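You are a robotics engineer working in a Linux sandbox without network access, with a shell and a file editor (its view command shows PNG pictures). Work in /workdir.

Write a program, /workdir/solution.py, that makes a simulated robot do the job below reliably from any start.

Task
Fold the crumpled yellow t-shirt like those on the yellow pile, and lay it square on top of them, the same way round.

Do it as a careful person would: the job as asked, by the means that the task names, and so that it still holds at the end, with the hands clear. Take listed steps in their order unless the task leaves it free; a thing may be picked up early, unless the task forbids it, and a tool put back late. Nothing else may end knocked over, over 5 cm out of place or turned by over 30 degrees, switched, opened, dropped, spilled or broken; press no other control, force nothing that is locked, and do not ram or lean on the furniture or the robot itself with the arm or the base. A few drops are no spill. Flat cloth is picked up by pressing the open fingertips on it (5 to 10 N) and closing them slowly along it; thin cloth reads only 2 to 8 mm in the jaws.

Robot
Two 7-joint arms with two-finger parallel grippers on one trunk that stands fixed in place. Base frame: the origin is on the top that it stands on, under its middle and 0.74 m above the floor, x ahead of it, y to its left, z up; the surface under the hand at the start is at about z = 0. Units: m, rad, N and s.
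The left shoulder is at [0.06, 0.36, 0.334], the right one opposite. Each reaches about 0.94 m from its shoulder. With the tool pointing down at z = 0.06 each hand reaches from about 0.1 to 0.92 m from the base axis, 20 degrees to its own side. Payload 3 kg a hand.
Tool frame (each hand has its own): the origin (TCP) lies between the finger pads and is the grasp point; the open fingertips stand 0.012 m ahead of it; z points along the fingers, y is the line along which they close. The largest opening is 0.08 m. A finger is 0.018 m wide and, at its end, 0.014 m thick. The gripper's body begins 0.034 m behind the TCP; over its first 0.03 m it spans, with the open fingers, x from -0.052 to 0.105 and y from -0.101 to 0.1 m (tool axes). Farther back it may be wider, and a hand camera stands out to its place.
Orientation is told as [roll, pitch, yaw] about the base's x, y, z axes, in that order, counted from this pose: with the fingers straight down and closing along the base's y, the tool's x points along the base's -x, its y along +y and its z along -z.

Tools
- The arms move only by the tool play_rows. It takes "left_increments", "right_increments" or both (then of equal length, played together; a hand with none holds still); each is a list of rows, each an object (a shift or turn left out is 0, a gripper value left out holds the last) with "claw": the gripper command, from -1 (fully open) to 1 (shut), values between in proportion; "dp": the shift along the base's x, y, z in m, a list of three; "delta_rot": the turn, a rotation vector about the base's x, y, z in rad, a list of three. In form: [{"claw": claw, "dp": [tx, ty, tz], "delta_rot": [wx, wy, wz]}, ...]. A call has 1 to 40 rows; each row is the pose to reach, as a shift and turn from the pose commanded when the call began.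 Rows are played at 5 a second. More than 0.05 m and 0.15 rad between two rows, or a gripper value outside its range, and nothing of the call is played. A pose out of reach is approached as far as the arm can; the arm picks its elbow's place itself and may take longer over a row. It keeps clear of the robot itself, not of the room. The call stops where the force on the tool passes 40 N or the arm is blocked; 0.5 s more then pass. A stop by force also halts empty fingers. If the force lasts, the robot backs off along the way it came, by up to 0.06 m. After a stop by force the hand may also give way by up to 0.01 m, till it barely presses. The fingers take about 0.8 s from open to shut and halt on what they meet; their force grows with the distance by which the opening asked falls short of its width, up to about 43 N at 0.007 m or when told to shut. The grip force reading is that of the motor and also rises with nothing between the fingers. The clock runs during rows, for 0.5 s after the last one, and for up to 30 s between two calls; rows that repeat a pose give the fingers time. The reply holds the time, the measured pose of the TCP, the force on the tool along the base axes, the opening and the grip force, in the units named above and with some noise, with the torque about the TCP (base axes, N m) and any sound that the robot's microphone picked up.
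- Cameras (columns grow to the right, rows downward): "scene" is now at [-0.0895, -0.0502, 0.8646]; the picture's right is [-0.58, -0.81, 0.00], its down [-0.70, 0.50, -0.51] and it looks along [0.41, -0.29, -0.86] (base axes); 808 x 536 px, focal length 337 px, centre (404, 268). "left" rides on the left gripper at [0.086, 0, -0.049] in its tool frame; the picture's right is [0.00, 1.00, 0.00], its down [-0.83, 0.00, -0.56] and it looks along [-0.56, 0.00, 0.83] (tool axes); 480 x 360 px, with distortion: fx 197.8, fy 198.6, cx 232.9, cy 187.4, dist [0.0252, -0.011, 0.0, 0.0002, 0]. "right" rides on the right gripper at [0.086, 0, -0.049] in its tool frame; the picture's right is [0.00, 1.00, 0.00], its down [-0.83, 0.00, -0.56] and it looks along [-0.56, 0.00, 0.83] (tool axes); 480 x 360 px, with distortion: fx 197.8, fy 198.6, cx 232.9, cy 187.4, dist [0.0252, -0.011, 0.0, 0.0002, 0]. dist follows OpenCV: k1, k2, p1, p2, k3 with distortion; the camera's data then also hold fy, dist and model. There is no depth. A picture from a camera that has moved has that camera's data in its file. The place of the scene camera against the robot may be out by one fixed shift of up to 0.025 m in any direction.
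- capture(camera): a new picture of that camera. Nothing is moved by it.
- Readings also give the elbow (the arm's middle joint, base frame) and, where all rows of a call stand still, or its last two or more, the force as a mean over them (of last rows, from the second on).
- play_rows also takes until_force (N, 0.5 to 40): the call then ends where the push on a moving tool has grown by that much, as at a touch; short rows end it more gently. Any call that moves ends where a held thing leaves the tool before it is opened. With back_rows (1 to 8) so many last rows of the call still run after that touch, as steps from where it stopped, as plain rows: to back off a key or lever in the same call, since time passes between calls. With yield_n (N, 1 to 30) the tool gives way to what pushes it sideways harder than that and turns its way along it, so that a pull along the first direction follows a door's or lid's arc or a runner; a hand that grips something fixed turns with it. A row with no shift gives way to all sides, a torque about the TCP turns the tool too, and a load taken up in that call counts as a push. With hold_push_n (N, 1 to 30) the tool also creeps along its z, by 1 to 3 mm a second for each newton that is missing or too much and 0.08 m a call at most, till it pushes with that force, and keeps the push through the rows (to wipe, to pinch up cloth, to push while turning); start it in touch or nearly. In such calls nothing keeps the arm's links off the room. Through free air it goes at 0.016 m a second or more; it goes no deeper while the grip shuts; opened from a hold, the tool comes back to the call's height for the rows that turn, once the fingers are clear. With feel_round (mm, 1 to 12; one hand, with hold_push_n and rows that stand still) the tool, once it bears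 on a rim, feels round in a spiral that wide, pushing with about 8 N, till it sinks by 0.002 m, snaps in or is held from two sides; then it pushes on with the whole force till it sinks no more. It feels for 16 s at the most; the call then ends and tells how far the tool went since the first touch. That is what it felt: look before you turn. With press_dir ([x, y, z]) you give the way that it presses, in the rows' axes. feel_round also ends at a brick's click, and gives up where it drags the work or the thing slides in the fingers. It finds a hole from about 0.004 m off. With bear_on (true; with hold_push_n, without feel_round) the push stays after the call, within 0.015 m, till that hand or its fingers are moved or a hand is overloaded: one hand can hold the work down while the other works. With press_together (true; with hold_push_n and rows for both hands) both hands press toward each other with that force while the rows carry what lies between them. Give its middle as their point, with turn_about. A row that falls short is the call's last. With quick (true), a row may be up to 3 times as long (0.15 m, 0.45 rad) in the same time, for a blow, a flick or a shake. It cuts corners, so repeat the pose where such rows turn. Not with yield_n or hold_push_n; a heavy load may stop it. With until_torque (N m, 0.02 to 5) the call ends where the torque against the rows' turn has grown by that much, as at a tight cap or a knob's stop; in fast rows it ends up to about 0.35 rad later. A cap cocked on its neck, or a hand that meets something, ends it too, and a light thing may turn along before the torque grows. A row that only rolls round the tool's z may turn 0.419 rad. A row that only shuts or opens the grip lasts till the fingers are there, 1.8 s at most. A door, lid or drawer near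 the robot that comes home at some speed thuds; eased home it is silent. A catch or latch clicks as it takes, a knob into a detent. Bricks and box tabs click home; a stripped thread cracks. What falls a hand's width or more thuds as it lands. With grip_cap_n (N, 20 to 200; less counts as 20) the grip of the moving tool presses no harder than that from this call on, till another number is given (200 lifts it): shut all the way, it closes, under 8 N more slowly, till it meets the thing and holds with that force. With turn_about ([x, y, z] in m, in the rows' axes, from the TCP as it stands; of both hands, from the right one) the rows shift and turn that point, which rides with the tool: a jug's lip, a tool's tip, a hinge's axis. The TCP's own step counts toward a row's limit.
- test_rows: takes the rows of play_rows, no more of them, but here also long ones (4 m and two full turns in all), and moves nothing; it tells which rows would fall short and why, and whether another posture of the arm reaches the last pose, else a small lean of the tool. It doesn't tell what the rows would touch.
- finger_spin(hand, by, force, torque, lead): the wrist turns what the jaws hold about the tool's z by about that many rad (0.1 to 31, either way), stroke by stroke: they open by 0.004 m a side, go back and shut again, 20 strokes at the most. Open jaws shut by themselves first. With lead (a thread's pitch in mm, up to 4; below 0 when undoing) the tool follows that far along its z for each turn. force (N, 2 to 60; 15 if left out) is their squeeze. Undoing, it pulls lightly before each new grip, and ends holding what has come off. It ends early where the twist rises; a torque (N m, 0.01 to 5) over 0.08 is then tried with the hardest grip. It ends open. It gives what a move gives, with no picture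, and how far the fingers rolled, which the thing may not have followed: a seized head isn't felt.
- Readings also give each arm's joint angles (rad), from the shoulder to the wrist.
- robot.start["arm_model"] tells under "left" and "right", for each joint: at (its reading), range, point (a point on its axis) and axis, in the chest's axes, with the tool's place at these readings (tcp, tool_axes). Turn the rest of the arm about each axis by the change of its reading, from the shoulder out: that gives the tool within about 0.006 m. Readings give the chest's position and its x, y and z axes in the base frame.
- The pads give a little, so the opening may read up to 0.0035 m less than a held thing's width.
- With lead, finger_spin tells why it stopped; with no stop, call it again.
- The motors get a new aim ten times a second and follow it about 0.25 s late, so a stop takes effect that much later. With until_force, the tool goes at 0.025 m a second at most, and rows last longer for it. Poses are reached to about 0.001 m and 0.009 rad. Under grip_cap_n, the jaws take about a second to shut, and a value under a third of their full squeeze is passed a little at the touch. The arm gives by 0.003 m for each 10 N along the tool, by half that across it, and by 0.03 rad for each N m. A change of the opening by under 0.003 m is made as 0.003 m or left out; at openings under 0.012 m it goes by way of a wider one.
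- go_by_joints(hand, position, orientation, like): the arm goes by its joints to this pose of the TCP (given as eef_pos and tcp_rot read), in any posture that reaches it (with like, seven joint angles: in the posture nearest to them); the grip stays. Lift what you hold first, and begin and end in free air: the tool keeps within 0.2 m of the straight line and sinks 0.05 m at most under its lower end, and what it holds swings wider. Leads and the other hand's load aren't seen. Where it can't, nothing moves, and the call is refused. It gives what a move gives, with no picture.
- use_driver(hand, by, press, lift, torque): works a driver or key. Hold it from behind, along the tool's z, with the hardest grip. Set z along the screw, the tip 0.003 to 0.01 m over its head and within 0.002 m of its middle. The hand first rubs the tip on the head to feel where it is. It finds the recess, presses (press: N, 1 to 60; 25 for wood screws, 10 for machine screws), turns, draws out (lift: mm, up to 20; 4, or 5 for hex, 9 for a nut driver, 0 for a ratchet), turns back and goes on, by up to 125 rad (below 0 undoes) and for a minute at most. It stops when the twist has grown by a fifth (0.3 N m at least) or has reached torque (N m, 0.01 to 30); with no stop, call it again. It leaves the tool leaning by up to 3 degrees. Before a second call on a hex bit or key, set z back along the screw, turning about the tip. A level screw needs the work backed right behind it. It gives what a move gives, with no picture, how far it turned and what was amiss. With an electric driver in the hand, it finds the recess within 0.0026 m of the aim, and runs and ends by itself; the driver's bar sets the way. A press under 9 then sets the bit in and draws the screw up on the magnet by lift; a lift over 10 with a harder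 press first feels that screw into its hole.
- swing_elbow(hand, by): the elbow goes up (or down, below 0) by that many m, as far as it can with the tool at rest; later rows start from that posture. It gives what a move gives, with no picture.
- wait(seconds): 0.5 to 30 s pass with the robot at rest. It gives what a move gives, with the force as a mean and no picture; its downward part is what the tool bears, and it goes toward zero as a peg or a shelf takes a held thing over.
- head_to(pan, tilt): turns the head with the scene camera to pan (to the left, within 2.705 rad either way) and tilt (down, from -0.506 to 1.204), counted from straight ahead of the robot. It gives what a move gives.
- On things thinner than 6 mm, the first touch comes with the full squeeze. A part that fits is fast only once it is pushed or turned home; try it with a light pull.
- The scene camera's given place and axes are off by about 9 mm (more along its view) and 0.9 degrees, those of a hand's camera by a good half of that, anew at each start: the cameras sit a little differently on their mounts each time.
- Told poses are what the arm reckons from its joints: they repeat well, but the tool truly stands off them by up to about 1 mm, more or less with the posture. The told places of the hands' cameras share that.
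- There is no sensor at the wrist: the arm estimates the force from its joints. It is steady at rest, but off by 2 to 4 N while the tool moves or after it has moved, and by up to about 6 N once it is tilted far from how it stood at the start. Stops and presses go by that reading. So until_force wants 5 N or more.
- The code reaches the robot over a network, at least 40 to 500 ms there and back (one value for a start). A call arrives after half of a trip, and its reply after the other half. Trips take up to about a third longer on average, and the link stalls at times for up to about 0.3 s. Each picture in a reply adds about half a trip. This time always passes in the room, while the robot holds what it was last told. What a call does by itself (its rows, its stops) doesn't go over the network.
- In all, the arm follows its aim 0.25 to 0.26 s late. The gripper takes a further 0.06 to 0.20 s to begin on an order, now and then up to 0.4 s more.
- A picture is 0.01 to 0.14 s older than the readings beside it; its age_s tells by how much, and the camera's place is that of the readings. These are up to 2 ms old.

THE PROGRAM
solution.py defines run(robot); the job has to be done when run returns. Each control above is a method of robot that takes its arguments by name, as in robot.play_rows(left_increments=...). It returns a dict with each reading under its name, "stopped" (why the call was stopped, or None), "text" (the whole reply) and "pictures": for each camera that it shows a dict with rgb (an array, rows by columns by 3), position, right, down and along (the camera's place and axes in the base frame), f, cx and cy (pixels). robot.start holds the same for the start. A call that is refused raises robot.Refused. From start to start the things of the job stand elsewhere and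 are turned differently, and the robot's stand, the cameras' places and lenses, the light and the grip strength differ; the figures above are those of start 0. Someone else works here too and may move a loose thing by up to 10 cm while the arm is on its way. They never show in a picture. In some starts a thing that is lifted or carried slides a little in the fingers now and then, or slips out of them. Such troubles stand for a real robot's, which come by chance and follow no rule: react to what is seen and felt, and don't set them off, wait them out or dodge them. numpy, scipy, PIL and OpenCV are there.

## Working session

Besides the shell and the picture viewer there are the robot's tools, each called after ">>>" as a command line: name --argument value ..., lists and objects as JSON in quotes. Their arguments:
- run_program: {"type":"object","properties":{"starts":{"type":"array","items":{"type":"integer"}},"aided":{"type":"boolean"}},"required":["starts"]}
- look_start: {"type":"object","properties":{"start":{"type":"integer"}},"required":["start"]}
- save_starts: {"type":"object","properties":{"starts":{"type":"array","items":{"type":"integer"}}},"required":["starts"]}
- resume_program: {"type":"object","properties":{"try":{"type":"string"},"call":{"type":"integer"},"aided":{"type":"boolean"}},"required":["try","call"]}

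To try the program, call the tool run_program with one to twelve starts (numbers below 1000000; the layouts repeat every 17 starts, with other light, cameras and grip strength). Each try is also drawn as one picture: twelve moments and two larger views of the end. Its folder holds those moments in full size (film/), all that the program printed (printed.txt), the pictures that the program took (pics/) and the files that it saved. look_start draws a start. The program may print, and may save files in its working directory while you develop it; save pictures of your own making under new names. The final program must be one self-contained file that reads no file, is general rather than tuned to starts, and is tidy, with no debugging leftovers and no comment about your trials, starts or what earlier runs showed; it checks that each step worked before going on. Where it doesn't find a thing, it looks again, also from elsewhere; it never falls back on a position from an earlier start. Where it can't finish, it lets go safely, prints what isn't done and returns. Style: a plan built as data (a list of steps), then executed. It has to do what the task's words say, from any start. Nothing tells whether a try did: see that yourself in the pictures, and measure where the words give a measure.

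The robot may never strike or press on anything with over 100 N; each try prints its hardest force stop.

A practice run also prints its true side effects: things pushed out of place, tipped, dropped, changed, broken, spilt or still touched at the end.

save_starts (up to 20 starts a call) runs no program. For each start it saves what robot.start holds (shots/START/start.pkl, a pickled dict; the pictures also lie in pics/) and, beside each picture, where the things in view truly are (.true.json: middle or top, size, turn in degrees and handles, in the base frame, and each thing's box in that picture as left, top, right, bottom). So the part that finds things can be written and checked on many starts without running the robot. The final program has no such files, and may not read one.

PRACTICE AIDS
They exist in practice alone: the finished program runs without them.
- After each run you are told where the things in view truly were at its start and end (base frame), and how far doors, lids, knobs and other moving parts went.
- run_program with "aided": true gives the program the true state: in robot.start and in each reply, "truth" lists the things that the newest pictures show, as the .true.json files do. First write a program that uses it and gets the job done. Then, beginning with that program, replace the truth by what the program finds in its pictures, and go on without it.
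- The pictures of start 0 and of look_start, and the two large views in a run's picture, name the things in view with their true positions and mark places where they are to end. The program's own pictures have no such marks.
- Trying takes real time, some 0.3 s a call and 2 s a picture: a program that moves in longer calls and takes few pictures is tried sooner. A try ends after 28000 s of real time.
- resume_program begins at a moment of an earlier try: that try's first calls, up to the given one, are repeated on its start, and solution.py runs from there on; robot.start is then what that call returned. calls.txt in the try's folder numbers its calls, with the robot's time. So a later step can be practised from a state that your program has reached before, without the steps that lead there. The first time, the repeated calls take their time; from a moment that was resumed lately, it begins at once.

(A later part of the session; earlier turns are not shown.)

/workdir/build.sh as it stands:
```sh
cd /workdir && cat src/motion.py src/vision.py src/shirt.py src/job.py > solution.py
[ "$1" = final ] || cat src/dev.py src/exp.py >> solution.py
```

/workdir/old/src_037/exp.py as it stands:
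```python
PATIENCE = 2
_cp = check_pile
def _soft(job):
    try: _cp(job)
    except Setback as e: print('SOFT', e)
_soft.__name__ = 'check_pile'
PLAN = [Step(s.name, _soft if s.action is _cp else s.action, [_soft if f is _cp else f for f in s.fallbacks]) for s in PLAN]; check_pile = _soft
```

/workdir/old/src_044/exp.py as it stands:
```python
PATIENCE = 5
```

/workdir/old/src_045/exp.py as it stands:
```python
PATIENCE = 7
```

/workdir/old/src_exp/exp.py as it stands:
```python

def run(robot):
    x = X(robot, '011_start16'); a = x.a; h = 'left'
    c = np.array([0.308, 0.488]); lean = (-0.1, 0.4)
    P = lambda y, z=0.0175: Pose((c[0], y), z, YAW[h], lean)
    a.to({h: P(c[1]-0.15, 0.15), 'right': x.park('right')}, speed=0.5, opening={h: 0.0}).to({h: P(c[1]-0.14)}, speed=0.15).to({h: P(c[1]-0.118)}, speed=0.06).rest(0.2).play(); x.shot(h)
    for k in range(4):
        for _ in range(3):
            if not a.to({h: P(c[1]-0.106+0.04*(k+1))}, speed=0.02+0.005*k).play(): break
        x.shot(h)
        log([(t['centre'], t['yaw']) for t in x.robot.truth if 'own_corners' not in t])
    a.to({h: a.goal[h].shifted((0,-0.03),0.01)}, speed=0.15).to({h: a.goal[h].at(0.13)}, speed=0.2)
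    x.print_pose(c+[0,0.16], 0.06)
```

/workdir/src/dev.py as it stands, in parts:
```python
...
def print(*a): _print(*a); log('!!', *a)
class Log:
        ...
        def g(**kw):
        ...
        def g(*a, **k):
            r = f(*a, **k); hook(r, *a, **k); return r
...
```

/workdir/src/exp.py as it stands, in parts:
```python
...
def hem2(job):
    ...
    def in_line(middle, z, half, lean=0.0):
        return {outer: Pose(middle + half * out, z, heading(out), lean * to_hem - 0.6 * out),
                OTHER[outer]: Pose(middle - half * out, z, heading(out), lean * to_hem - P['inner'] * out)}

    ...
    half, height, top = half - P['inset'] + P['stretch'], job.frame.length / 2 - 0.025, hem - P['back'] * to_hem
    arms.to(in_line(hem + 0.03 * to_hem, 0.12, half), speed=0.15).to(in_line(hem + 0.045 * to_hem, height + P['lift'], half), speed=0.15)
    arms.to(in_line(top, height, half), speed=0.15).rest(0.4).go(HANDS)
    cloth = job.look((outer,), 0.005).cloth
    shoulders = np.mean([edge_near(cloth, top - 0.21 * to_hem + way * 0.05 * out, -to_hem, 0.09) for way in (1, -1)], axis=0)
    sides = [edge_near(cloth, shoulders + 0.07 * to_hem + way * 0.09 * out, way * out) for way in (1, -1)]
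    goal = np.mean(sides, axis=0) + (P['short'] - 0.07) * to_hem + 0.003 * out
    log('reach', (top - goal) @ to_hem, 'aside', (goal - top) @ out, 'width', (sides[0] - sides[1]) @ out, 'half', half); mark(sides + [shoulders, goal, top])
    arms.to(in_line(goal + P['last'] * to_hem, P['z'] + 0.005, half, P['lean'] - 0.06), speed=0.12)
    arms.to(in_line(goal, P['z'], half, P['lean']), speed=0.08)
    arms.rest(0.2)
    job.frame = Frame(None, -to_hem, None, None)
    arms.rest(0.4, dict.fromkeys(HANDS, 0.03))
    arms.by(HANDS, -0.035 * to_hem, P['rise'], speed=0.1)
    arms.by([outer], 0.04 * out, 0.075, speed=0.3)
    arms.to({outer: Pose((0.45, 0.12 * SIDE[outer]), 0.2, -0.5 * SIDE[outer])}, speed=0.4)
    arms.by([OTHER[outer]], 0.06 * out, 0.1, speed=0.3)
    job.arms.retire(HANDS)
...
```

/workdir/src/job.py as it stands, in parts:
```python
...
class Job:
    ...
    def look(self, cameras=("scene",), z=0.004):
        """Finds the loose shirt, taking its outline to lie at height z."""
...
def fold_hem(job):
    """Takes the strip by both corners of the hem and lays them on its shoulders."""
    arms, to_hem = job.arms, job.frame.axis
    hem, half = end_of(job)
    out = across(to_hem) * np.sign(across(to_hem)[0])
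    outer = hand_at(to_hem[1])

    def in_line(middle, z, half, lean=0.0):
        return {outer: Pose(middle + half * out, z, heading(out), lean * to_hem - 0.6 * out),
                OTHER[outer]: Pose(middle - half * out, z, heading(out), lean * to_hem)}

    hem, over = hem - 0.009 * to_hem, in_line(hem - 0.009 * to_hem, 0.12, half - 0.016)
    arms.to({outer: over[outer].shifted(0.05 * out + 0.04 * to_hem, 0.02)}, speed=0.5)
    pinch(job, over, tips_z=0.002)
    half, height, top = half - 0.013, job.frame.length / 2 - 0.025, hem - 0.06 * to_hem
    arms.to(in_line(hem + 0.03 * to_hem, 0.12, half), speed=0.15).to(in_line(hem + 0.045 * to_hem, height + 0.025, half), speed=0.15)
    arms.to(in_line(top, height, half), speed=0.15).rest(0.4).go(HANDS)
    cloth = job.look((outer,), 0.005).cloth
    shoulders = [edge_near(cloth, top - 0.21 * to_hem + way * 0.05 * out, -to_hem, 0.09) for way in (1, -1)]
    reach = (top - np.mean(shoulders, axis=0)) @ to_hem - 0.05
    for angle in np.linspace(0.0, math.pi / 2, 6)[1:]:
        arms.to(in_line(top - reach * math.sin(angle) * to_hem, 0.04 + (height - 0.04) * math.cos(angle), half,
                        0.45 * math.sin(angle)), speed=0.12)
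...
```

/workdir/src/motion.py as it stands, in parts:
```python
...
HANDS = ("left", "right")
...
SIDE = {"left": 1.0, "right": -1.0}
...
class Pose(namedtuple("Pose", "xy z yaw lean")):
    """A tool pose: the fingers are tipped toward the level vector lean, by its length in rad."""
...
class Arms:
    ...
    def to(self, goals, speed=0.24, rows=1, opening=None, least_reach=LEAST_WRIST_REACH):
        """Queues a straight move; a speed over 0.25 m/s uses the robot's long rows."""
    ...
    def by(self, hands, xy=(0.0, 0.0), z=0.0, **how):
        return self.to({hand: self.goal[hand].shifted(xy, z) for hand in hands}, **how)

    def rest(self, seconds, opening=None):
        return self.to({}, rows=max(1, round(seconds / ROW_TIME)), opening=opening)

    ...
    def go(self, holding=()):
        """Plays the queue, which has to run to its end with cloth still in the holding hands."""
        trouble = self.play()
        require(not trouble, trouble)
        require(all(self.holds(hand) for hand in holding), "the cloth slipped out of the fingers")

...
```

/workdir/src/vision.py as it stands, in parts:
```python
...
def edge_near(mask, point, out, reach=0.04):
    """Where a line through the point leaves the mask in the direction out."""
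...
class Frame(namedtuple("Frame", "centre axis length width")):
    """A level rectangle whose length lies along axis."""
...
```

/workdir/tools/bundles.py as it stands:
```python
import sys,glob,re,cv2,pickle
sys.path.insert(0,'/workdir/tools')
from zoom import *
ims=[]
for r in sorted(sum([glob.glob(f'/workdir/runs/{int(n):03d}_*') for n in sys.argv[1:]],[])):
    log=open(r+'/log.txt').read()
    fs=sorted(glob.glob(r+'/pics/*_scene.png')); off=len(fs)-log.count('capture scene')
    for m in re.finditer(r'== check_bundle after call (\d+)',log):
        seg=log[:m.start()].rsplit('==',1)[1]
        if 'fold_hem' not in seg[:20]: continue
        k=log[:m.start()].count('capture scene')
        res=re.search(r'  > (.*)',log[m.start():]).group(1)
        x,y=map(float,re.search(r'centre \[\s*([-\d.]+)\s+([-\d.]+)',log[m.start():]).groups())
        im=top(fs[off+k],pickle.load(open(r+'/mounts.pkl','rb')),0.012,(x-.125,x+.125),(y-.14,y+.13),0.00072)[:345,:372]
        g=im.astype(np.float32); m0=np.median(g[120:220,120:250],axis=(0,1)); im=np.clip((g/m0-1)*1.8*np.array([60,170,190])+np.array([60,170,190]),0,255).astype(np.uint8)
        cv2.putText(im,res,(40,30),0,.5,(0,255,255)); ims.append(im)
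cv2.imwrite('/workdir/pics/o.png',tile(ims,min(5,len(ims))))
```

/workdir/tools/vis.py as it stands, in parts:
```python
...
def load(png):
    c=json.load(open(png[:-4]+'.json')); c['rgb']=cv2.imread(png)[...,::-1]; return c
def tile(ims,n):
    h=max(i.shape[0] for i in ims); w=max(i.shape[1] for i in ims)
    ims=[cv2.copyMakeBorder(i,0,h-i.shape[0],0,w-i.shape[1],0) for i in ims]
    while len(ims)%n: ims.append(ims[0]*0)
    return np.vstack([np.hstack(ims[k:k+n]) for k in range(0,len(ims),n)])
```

View /workdir/pics/o.png

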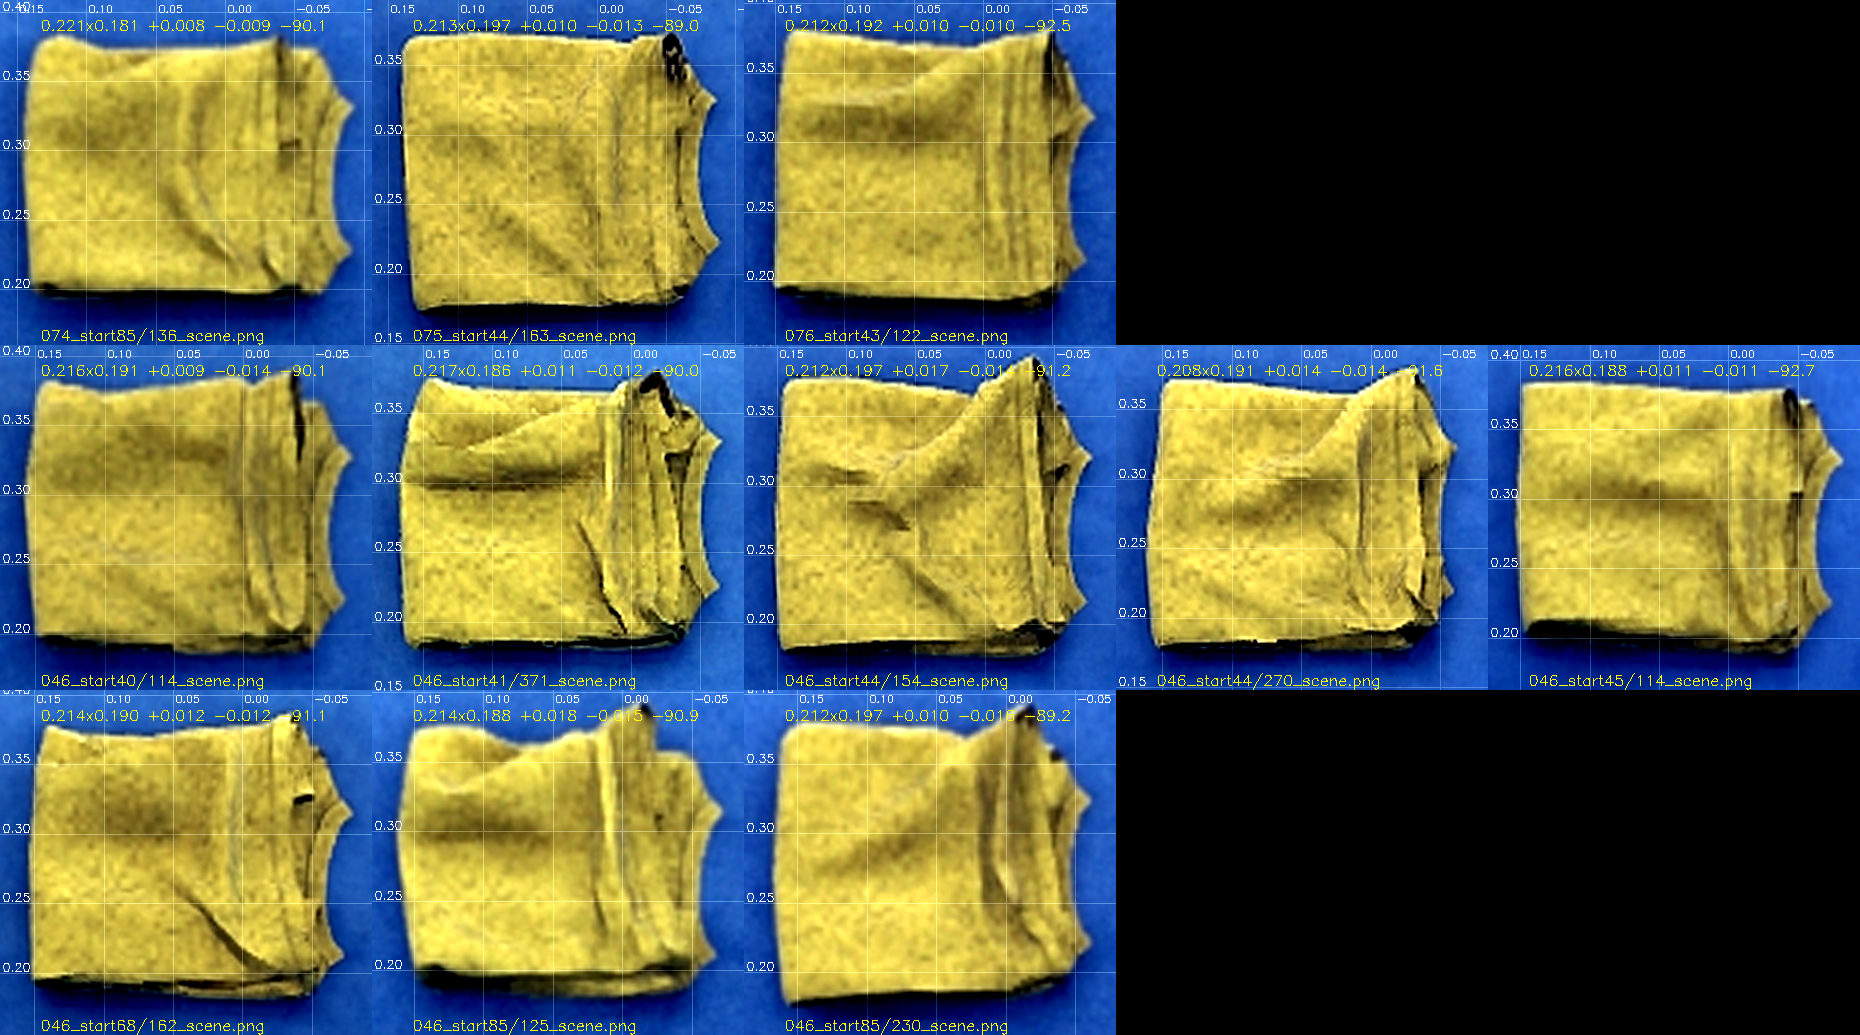

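```bash
cd /workdir && python3 - <<'E'
import glob,cv2,numpy as np,sys
sys.path.insert(0,'tools')
from vis import tile
ims=[]
for n in (59,65,68,71,74,61,70,73,76,60,69,75):
    r=glob.glob(f'runs/{n:03d}_*')[0]
    log=open(r+'/log.txt').read()
    fs=sorted(glob.glob(r+'/pics/*_left.png')); 
    import json
    # picture taken at the top: camera highest with y>0.1
    best=None
    for f in fs[::-1]:
        j=json.load(open(f[:-4]+'.json')); p=j['position']
        if 0.27<p[2]<0.29 and 0.11<p[1]<0.19 and 0.3<p[0]<0.34: best=f; break
    if best is None: print(n,[ (f[-12:],np.round(json.load(open(f[:-4]+'.json'))['position'],2).tolist()) for f in fs[-8:]]); continue
    im=cv2.imread(best)[0:300,40:400].copy(); g=im.astype(np.float32); im=np.clip(g*150/np.median(g[...,2][g[...,2]>g[...,0]+40]),0,255).astype(np.uint8)
    cv2.putText(im,r[5:],(4,14),0,.5,(0,255,255)); ims.append(im)
if ims: cv2.imwrite('pics/o.png',tile(ims,4))
E
```

```text
(no output)
```

View /workdir/pics/o.png

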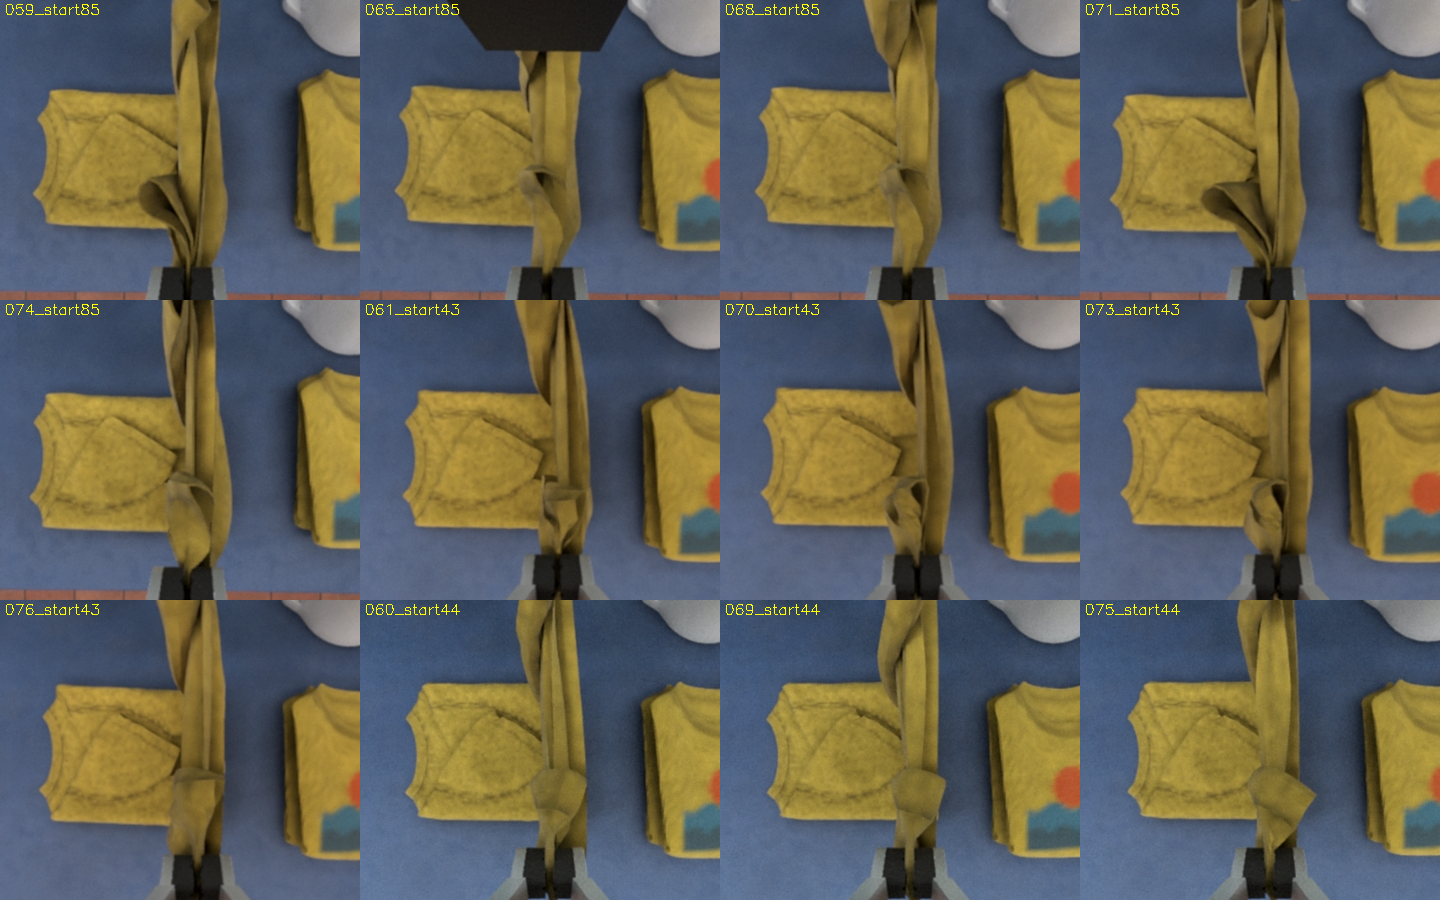

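```bash
cd /workdir && python3 - <<'E'
s=open('src/exp.py').read()
import re
s=re.sub(r"P = dict\(.*\)\n","P = dict(stretch=0.004, short=0.03, z=0.04, rise=0.0, last=0.075, inset=0.016, lift=0.025, back=0.06, inner=0.0, lean=0.48)\n",s,count=1)
s=s.replace("P['z'] + 0.005, half","P['z'] + 0.015, half")
open('src/exp.py','w').write(s)
E
sh build.sh; sed -n 4p src/exp.py
```

```text
P = dict(stretch=0.004, short=0.03, z=0.04, rise=0.0, last=0.075, inset=0.016, lift=0.025, back=0.06, inner=0.0, lean=0.48)
```

>>> resume_program --try "046_start85" --call 95

```text
start 85: the program ran to its end; ended at 287 s after 10 calls; force stops 0; side effects: tee pile was pushed out of place; picture: runs/077_start85/film.png
truly, at the start (base frame, m): yellow t-shirt middle [0.245, -0.162, 0.026], its own corners (two of the hem, then the upper outer ends) [[0.227, -0.155, 0.001], [0.26, -0.213, 0.001], [0.281, -0.25, 0.005], [0.181, -0.087, 0.001]], the middle of its top edge [0.243, -0.277, 0.001], 24% lying open
truly, at the end (base frame, m): yellow t-shirt middle [0.293, 0.045, 0.012], its own corners (two of the hem, then the upper outer ends) [[0.259, -0.069, 0.007], [0.327, -0.064, 0.006], [0.235, 0.022, 0.01], [0.348, 0.022, 0.01]], the middle of its top edge [0.288, -0.064, 0.002], 27% lying open; folded yellow t-shirt middle [0.274, 0.372, 0.031], turned 93.0 degrees; folded yellow t-shirt middle [0.26, 0.374, 0.01], turned 87.0 degrees
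Couldn't jump: jump
```

>>> resume_program --try "046_start44" --call 121

```text
start 44: the program ran to its end; ended at 322 s after 10 calls; force stops 0; side effects: none; picture: runs/078_start44/film.png
truly, at the start (base frame, m): yellow t-shirt middle [0.274, -0.002, 0.026], its own corners (two of the hem, then the upper outer ends) [[0.257, 0.004, 0.001], [0.291, -0.053, 0.001], [0.314, -0.088, 0.005], [0.207, 0.07, 0.001]], the middle of its top edge [0.277, -0.117, 0.001], 24% lying open
truly, at the end (base frame, m): yellow t-shirt middle [0.272, 0.038, 0.011], its own corners (two of the hem, then the upper outer ends) [[0.237, -0.066, 0.008], [0.33, -0.066, 0.011], [0.223, 0.021, 0.013], [0.307, 0.016, 0.007]], the middle of its top edge [0.278, -0.074, 0.002], 29% lying open; folded yellow t-shirt middle [0.305, 0.354, 0.031], turned 92.0 degrees; folded yellow t-shirt middle [0.295, 0.35, 0.01], turned 89.0 degrees
Couldn't jump: jump
```

>>> resume_program --try "045_start43" --call 84

```text
start 43: the program ran to its end; ended at 242 s after 10 calls; force stops 0; side effects: none; picture: runs/079_start43/film.png
truly, at the start (base frame, m): yellow t-shirt middle [0.285, -0.027, 0.026], its own corners (two of the hem, then the upper outer ends) [[0.267, -0.025, 0.001], [0.313, -0.073, 0.001], [0.342, -0.103, 0.005], [0.204, 0.03, 0.001]], the middle of its top edge [0.312, -0.139, 0.001], 24% lying open
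truly, at the end (base frame, m): yellow t-shirt middle [0.28, 0.049, 0.013], its own corners (two of the hem, then the upper outer ends) [[0.234, -0.056, 0.006], [0.317, -0.054, 0.006], [0.228, 0.027, 0.01], [0.328, 0.02, 0.005]], the middle of its top edge [0.277, -0.059, 0.002], 27% lying open; folded yellow t-shirt middle [0.305, 0.355, 0.031], turned 90.0 degrees; folded yellow t-shirt middle [0.295, 0.352, 0.01], turned 88.0 degrees
Couldn't jump: jump
```

```bash
cd /workdir && grep -h "^reach\|^!!" runs/07[789]_*/log.txt; python3 tools/bundles.py 77 78 79
```

```text
!! Couldn't jump: jump
reach 0.18600000000000008 aside 0.0037499999999999908 width 0.1815000000000001 half 0.07575000000000003
!! Couldn't jump: jump
reach 0.16775000000000007 aside -0.008250000000000052 width 0.18750000000000003 half 0.08075000000000002
!! Couldn't jump: jump
reach 0.1762500000000001 aside -0.0007499999999999952 width 0.18750000000000014 half 0.08025000000000007
```

View /workdir/pics/o.png

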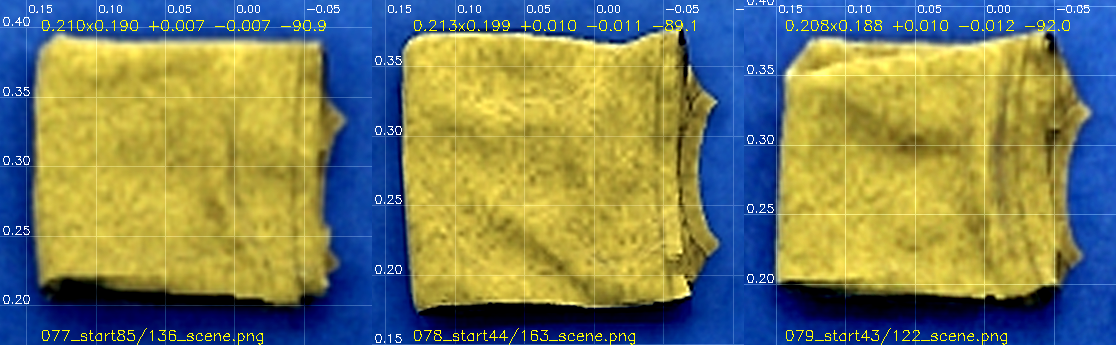

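```bash
cd /workdir && python3 - <<'E'
s=open('src/exp.py').read()
import re
s=re.sub(r"P = dict\(.*\)\n","P = dict(stretch=0.004, short=0.04, z=0.04, rise=0.0, last=0.095, inset=0.016, lift=0.025, back=0.06, inner=0.0, lean=0.5)\n",s,count=1)
open('src/exp.py','w').write(s)
E
sh build.sh; sed -n 4p src/exp.py
```

```text
P = dict(stretch=0.004, short=0.04, z=0.04, rise=0.0, last=0.095, inset=0.016, lift=0.025, back=0.06, inner=0.0, lean=0.5)
```

>>> resume_program --try "046_start85" --call 95

```text
start 85: the program ran to its end; ended at 284 s after 10 calls; force stops 0; side effects: tee pile was pushed out of place; picture: runs/080_start85/film.png
truly, at the start (base frame, m): yellow t-shirt middle [0.245, -0.162, 0.026], its own corners (two of the hem, then the upper outer ends) [[0.227, -0.155, 0.001], [0.26, -0.213, 0.001], [0.281, -0.25, 0.005], [0.181, -0.087, 0.001]], the middle of its top edge [0.243, -0.277, 0.001], 24% lying open
truly, at the end (base frame, m): yellow t-shirt middle [0.291, 0.048, 0.012], its own corners (two of the hem, then the upper outer ends) [[0.253, -0.057, 0.007], [0.328, -0.053, 0.006], [0.234, 0.019, 0.01], [0.347, 0.021, 0.01]], the middle of its top edge [0.289, -0.066, 0.002], 27% lying open; folded yellow t-shirt middle [0.274, 0.372, 0.031], turned 93.0 degrees; folded yellow t-shirt middle [0.26, 0.374, 0.01], turned 87.0 degrees
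Couldn't jump: jump
```

>>> resume_program --try "046_start44" --call 121

```text
start 44: the program ran to its end; ended at 317 s after 10 calls; force stops 0; side effects: none; picture: runs/081_start44/film.png
truly, at the start (base frame, m): yellow t-shirt middle [0.274, -0.002, 0.026], its own corners (two of the hem, then the upper outer ends) [[0.257, 0.004, 0.001], [0.291, -0.053, 0.001], [0.314, -0.088, 0.005], [0.207, 0.07, 0.001]], the middle of its top edge [0.277, -0.117, 0.001], 24% lying open
truly, at the end (base frame, m): yellow t-shirt middle [0.274, 0.054, 0.011], its own corners (two of the hem, then the upper outer ends) [[0.236, -0.054, 0.009], [0.329, -0.052, 0.014], [0.225, 0.038, 0.009], [0.31, 0.034, 0.007]], the middle of its top edge [0.28, -0.057, 0.002], 28% lying open; folded yellow t-shirt middle [0.305, 0.354, 0.031], turned 91.0 degrees; folded yellow t-shirt middle [0.295, 0.351, 0.01], turned 89.0 degrees
Couldn't jump: jump
```

>>> resume_program --try "045_start43" --call 84

```text
start 43: the program ran to its end; ended at 243 s after 11 calls; force stops 0; side effects: none; picture: runs/082_start43/film.png
truly, at the start (base frame, m): yellow t-shirt middle [0.285, -0.027, 0.026], its own corners (two of the hem, then the upper outer ends) [[0.267, -0.025, 0.001], [0.313, -0.073, 0.001], [0.342, -0.103, 0.005], [0.204, 0.03, 0.001]], the middle of its top edge [0.312, -0.139, 0.001], 24% lying open
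truly, at the end (base frame, m): yellow t-shirt middle [0.278, 0.056, 0.012], its own corners (two of the hem, then the upper outer ends) [[0.227, -0.048, 0.006], [0.309, -0.047, 0.006], [0.225, 0.029, 0.01], [0.325, 0.024, 0.005]], the middle of its top edge [0.274, -0.056, 0.002], 27% lying open; folded yellow t-shirt middle [0.305, 0.355, 0.031], turned 90.0 degrees; folded yellow t-shirt middle [0.295, 0.352, 0.01], turned 88.0 degrees
Couldn't jump: jump
```

```bash
cd /workdir && grep -h "^reach\|^!!" runs/08[012]_*/log.txt; for r in 080 081 082; do grep -A1 "^      r" runs/${r}_*/log.txt | grep -v "^--" | cut -c1-110 | tail -4; done; python3 tools/bundles.py 80 81 82
```

```text
!! Couldn't jump: jump
reach 0.17400000000000007 aside 0.0022499999999999825 width 0.1815000000000001 half 0.07575000000000003
!! Couldn't jump: jump
reach 0.15800000000000008 aside -0.008250000000000016 width 0.18750000000000003 half 0.08075000000000002
!! Couldn't jump: jump
reach 0.1665000000000001 aside -0.003750000000000029 width 0.18950000000000006 half 0.08025000000000007
      r [0.3996, -0.3004, 0.2597] [0.004, -0.004, 1.567] F[1.3, -1.4, -0.9] w0.0301 g0.1
        qr [0.661, -0.607, -0.513, 2.787, -0.351, 0.93, -1.122]
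      r [0.4001, -0.3002, 0.2598] [-0.002, -0.003, 1.567] F[0.4, -0.4, -1.0] w0.0301 g0.2
        qr [0.187, -0.541, -0.014, 2.801, -0.007, 0.878, -1.388]
      r [0.4, -0.3008, 0.26] [0.005, -0.002, 1.569] F[-0.3, 1.6, -2.5] w0.0301 g0.0
        qr [0.714, -0.623, -0.567, 2.782, -0.391, 0.946, -1.093]
      r [0.4002, -0.3, 0.2603] [-0.004, -0.001, 1.567] F[0.3, 0.5, -0.4] w0.0301 g0.1
        qr [0.185, -0.541, -0.012, 2.801, -0.007, 0.878, -1.389]
      r [0.4005, -0.3002, 0.26] [0.005, 0.0, 1.576] F[3.2, 1.4, -1.7] w0.0295 g0.1
        qr [0.754, -0.632, -0.604, 2.779, -0.421, 0.955, -1.075]
      r [0.3998, -0.2997, 0.2602] [-0.003, 0.002, 1.574] F[2.4, 1.0, -2.4] w0.0295 g0.1
        qr [0.187, -0.543, -0.012, 2.801, -0.01, 0.88, -1.391]
```

View /workdir/pics/o.png

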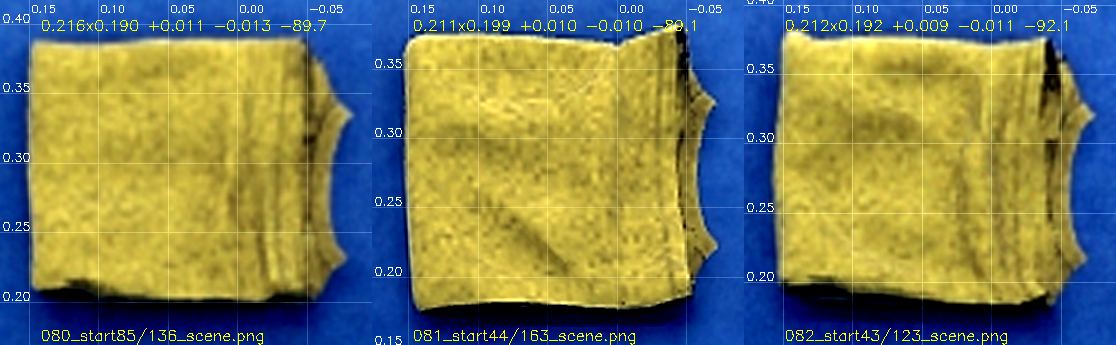

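```bash
cd /workdir && cp -r src old/src_046 && cp src/exp.py old/exp_hem2.py && python3 - <<'E'
s=open('src/job.py').read()
a=s.index("    half, height, top = half - 0.013")
b=s.index("    arms.to({outer: Pose((0.45, 0.12 * SIDE[outer])")
s=s[:a]+'''    half, height, top = half - 0.012, job.frame.length / 2 - 0.025, hem - 0.06 * to_hem
    arms.to(in_line(hem + 0.03 * to_hem, 0.12, half), speed=0.15).to(in_line(hem + 0.045 * to_hem, height + 0.025, half), speed=0.15)
    arms.to(in_line(top, height, half), speed=0.15).rest(0.4).go(HANDS)
    cloth = job.look((outer,), 0.005).cloth
    shoulders = np.mean([edge_near(cloth, top - 0.21 * to_hem + way * 0.05 * out, -to_hem, 0.09) for way in (1, -1)], axis=0)
    chest = np.mean([edge_near(cloth, shoulders + 0.07 * to_hem + way * 0.09 * out, way * out) for way in (1, -1)], axis=0)
    goal = chest - 0.028 * to_hem + 0.002 * out
    job.frame = Frame(None, -to_hem, None, None)
    arms.to(in_line(goal + 0.095 * to_hem, 0.055, half, 0.44), speed=0.12).to(in_line(goal, 0.04, half, 0.5), speed=0.08).rest(0.2)
    arms.rest(0.4, dict.fromkeys(HANDS, 0.03)).by(HANDS, -0.035 * to_hem, speed=0.1).by([outer], 0.04 * out, 0.075, speed=0.3)
'''+s[b:]
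s=s.replace('"""Takes the strip by both corners of the hem and lays them on its shoulders."""','"""Lifts the strip by both corners of the hem and rolls it over, low, till they lie on its shoulders."""')
open('src/job.py','w').write(s)
E
echo "PATIENCE = 7" > src/exp.py; sh build.sh; cat tools/t_end.py; cat tools/zoom.py; cat tools/vis.py
```

```text
import sys,pickle,glob,re; sys.path.insert(0,'/workdir/tools')
from vis import *
for f in ('motion','vision','shirt','job'): exec(open(f'/workdir/src/{f}.py').read())
ims=[]
for r in sys.argv[1:]:
    for pk in sorted(glob.glob(f'/workdir/runs/{r}/job_*_check_pile.pkl')):
        plain,t,_,_=pickle.load(open(pk,'rb')); pile=Frame(*t['pile']); n=int(re.search(r'job_(\d+)',pk).group(1))
        log=open(f'/workdir/runs/{r}/log.txt').read(); k=log[:log.index(f'== check_pile after call {n} ')].count('capture left')
        f=sorted(glob.glob(f'/workdir/runs/{r}/pics/*_left.png')); f=f[len(f)-log.count('capture left')+k]
        v=View('left',load(f),plain['mounts']['left']); top=plain['pile_top']
        laid,sea=folded_shirt(v,top+LAID_HEIGHT); m=v.map(top+0.006)
        cloth=blobs(ndimage.binary_fill_holes(m.cloth&paint(pile.corners(0.1))),0.0)[0]; o=outline_of(cloth)
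        loc=(o-pile.centre)@np.column_stack([pile.axis,across(pile.axis)]); own=fit_frame(cloth,pile.axis)
        print(r,'beyond pile: near %.3f far %.3f right %.3f left %.3f'%(-loc[:,0].min()-.1145,loc[:,0].max()-.1145,-loc[:,1].min()-.0945,loc[:,1].max()-.0945),
              'own %.3f x %.3f stray %.3f'%(own.length,own.width,own.outside(o).max()), 'print',laid and (laid.centre-pile.centre).round(3), laid and round(math.degrees(heading(sea)-heading(plain['pile_print'])),1))
        xs=np.arange(.16,-.16,-.0008); ys=np.arange(.14,-.14,-.0008); G=pile.centre+xs[:,None,None]*pile.axis+ys[None,:,None]*across(pile.axis)
        uv=v.pixels(G,top+.006).astype(np.float32); im=cv2.remap(np.ascontiguousarray(v.picture['rgb'][...,::-1]),uv[...,0],uv[...,1],cv2.INTER_CUBIC)
        for mg,c in((0,(0,160,0)),(.015,(0,0,255))): cv2.rectangle(im,(int((.14-.0945-mg)/.0008),int((.16-.1145-mg)/.0008)),(int((.14+.0945+mg)/.0008),int((.16+.1145+mg)/.0008)),c,1)
        cv2.putText(im,f'{r} #{n}',(4,14),0,.5,(0,255,255)); ims.append(im)
cv2.imwrite('/workdir/pics/o.png',tile(ims,min(5,len(ims))))
# zoom.py MOUNTRUN z xlo xhi ylo yhi png...  -> calibrated top views with a grid
import sys,pickle,glob; sys.path.insert(0,'/workdir/tools')
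from vis import *
exec(open('/workdir/src/motion.py').read()); exec(open('/workdir/src/vision.py').read())
def top(png,mounts,z,xr,yr,res=0.001):
    n=png[:-4].split('_')[-1]; pic=load(png); v=View(n,pic,mounts[n])
    xs=np.arange(xr[1],xr[0],-res); ys=np.arange(yr[1],yr[0],-res)
    uv=v.pixels(np.stack(np.meshgrid(xs,ys,indexing='ij'),-1),z).astype(np.float32)
    im=cv2.remap(np.ascontiguousarray(pic['rgb'][...,::-1]),uv[...,0],uv[...,1],cv2.INTER_CUBIC); o=im.copy()
    for x in np.arange(np.ceil(xr[0]*20),np.floor(xr[1]*20)+1)/20:
        r=int(round((xr[1]-x)/res)); cv2.line(o,(0,r),(im.shape[1],r),(255,255,255),1)
        for I in (im,o): cv2.putText(I,f'{x:.2f}',(2,r-2),0,.4,(255,255,255))
    for y in np.arange(np.ceil(yr[0]*20),np.floor(yr[1]*20)+1)/20:
        c=int(round((yr[1]-y)/res)); cv2.line(o,(c,0),(c,im.shape[0]),(255,255,255),1)
        for I in (im,o): cv2.putText(I,f'{y:.2f}',(c+2,12),0,.35,(255,255,255))
    im=cv2.addWeighted(im,.85,o,.15,0); cv2.putText(im,'/'.join(png.split('/')[-3::2]),(40,im.shape[0]-8),0,.5,(0,255,255))
    return im
if __name__=='__main__':
    a=sys.argv; z,x0,x1,y0,y1=map(float,a[2:7])
    ims=[top(p,pickle.load(open((f'/workdir/runs/{a[1]}' if a[1]!='-' else p.split('/pics')[0])+'/mounts.pkl','rb')),z,(x0,x1),(y0,y1)) for p in a[7:]]
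    im=tile(ims,min(len(ims),max(1,1900//ims[0].shape[1])))
    cv2.imwrite('/workdir/pics/o.png',im)
import cv2, numpy as np, pickle, json
def project(cam, P):
    P=np.asarray(P,float); d=P-np.asarray(cam['position'])
    z=d@np.asarray(cam['along']); x=d@np.asarray(cam['right'])/z; y=d@np.asarray(cam['down'])/z
    if 'dist' in cam:
        k1,k2,p1,p2,k3=cam['dist']; r2=x*x+y*y; r2c=np.minimum(r2,3.0)
        k=1+k1*r2c+k2*r2c**2+k3*r2c**3
        x,y=x*k+2*p1*x*y+p2*(r2+2*x*x), y*k+p1*(r2+2*y*y)+2*p2*x*y
    u=cam['cx']+cam['f']*x; v=cam['cy']+cam.get('fy',cam['f'])*y
    u=np.where(z>0.01,u,-1e4)
    return np.stack([u,v],-1)
def ortho(cam, xr=(-0.35,0.55), yr=(-0.9,0.9), res=0.002, z=0.0, grid=True):
    xs=np.arange(xr[1],xr[0],-res); ys=np.arange(yr[1],yr[0],-res)
    X,Y=np.meshgrid(xs,ys,indexing='ij')
    uv=project(cam,np.stack([X,Y,X*0+z],-1)).astype(np.float32)
    im=cv2.remap(np.ascontiguousarray(cam['rgb'][...,::-1]),uv[...,0],uv[...,1],cv2.INTER_CUBIC)
    if grid:
        o=im.copy()
        for x in np.arange(np.ceil(xr[0]*10),np.floor(xr[1]*10)+1)/10:
            r=int(round((xr[1]-x)/res)); cv2.line(o,(0,r),(im.shape[1],r),(255,255,255),1); cv2.putText(im,f'{x:.1f}',(2,r-2),0,.4,(255,255,255));cv2.putText(o,f'{x:.1f}',(2,r-2),0,.4,(255,255,255))
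        for y in np.arange(np.ceil(yr[0]*10),np.floor(yr[1]*10)+1)/10:
            c=int(round((yr[1]-y)/res)); cv2.line(o,(c,0),(c,im.shape[0]),(255,255,255),1); cv2.putText(im,f'{y:.1f}',(c+2,12),0,.4,(255,255,255));cv2.putText(o,f'{y:.1f}',(c+2,12),0,.4,(255,255,255))
        im=cv2.addWeighted(im,.75,o,.25,0)
    return im
def load(png):
    c=json.load(open(png[:-4]+'.json')); c['rgb']=cv2.imread(png)[...,::-1]; return c
def tile(ims,n):
    h=max(i.shape[0] for i in ims); w=max(i.shape[1] for i in ims)
    ims=[cv2.copyMakeBorder(i,0,h-i.shape[0],0,w-i.shape[1],0) for i in ims]
    while len(ims)%n: ims.append(ims[0]*0)
    return np.vstack([np.hstack(ims[k:k+n]) for k in range(0,len(ims),n)])
```

```bash
cd /workdir && python3 tools/t_end.py $(cd runs; ls -d 044_* 045_* 046_*) | cut -c1-170; python3 -c "
import cv2;im=cv2.imread('pics/o.png');print(im.shape)"
```

```text
044_start35 beyond pile: near 0.005 far -0.005 right 0.008 left 0.006 own 0.224 x 0.196 stray 0.004 print [ 0.006 -0.001] 2.2
044_start36 beyond pile: near 0.002 far -0.005 right 0.006 left 0.010 own 0.222 x 0.201 stray 0.002 print [0.019 0.004] 2.7
044_start36 beyond pile: near 0.002 far -0.005 right 0.006 left 0.010 own 0.222 x 0.201 stray 0.002 print [0.018 0.004] 2.4
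044_start36 beyond pile: near -0.004 far -0.002 right 0.013 left 0.010 own 0.218 x 0.206 stray 0.004 print [ 0.018 -0.005] -1.6
044_start38 beyond pile: near 0.016 far -0.006 right 0.007 left 0.010 own 0.221 x 0.196 stray 0.015 print [0.003 0.009] 1.3
044_start38 beyond pile: near 0.016 far -0.006 right 0.007 left 0.010 own 0.221 x 0.196 stray 0.015 print [0.002 0.009] 1.5
044_start49 beyond pile: near -0.004 far -0.003 right 0.004 left 0.007 own 0.216 x 0.194 stray 0.002 print [0.015 0.001] -0.8
045_start37 beyond pile: near 0.002 far -0.005 right 0.007 left 0.007 own 0.217 x 0.199 stray 0.005 print [ 0.011 -0.003] 3.5
045_start39 beyond pile: near -0.003 far -0.001 right 0.008 left 0.010 own 0.211 x 0.200 stray 0.007 print [0.007 0.007] -4.4
045_start43 beyond pile: near -0.002 far -0.010 right 0.006 left 0.009 own 0.210 x 0.195 stray 0.006 print [ 0.006 -0.001] 0.9
045_start50 beyond pile: near 0.006 far -0.004 right 0.009 left 0.008 own 0.224 x 0.200 stray 0.006 print [0.003 0.   ] 4.8
045_start51 beyond pile: near 0.013 far -0.003 right 0.007 left 0.003 own 0.229 x 0.191 stray 0.007 print [ 0.002 -0.001] 1.4
045_start53 beyond pile: near -0.002 far -0.005 right 0.006 left 0.006 own 0.215 x 0.197 stray 0.005 print [0.007 0.004] 1.2
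046_start40 beyond pile: near -0.005 far -0.005 right 0.008 left 0.002 own 0.211 x 0.195 stray 0.004 print [ 0.007 -0.002] -0.0
046_start41 beyond pile: near 0.010 far -0.004 right 0.006 left 0.008 own 0.221 x 0.194 stray 0.012 print [-0.009 -0.005] 0.8
046_start44 beyond pile: near 0.009 far -0.005 right 0.007 left 0.001 own 0.226 x 0.186 stray 0.005 print [ 0.004 -0.003] 3.1
046_start45 beyond pile: near -0.001 far -0.007 right 0.005 left 0.002 own 0.214 x 0.191 stray 0.004 print [0.003 0.   ] 4.5
046_start68 beyond pile: near 0.001 far -0.005 right 0.006 left 0.016 own 0.214 x 0.196 stray 0.011 print [ 0.005 -0.005] 2.6
046_start85 beyond pile: near 0.007 far -0.004 right 0.010 left 0.002 own 0.223 x 0.195 stray 0.005 print [ 0.004 -0.009] 0.3
(1600, 1750, 3)
```

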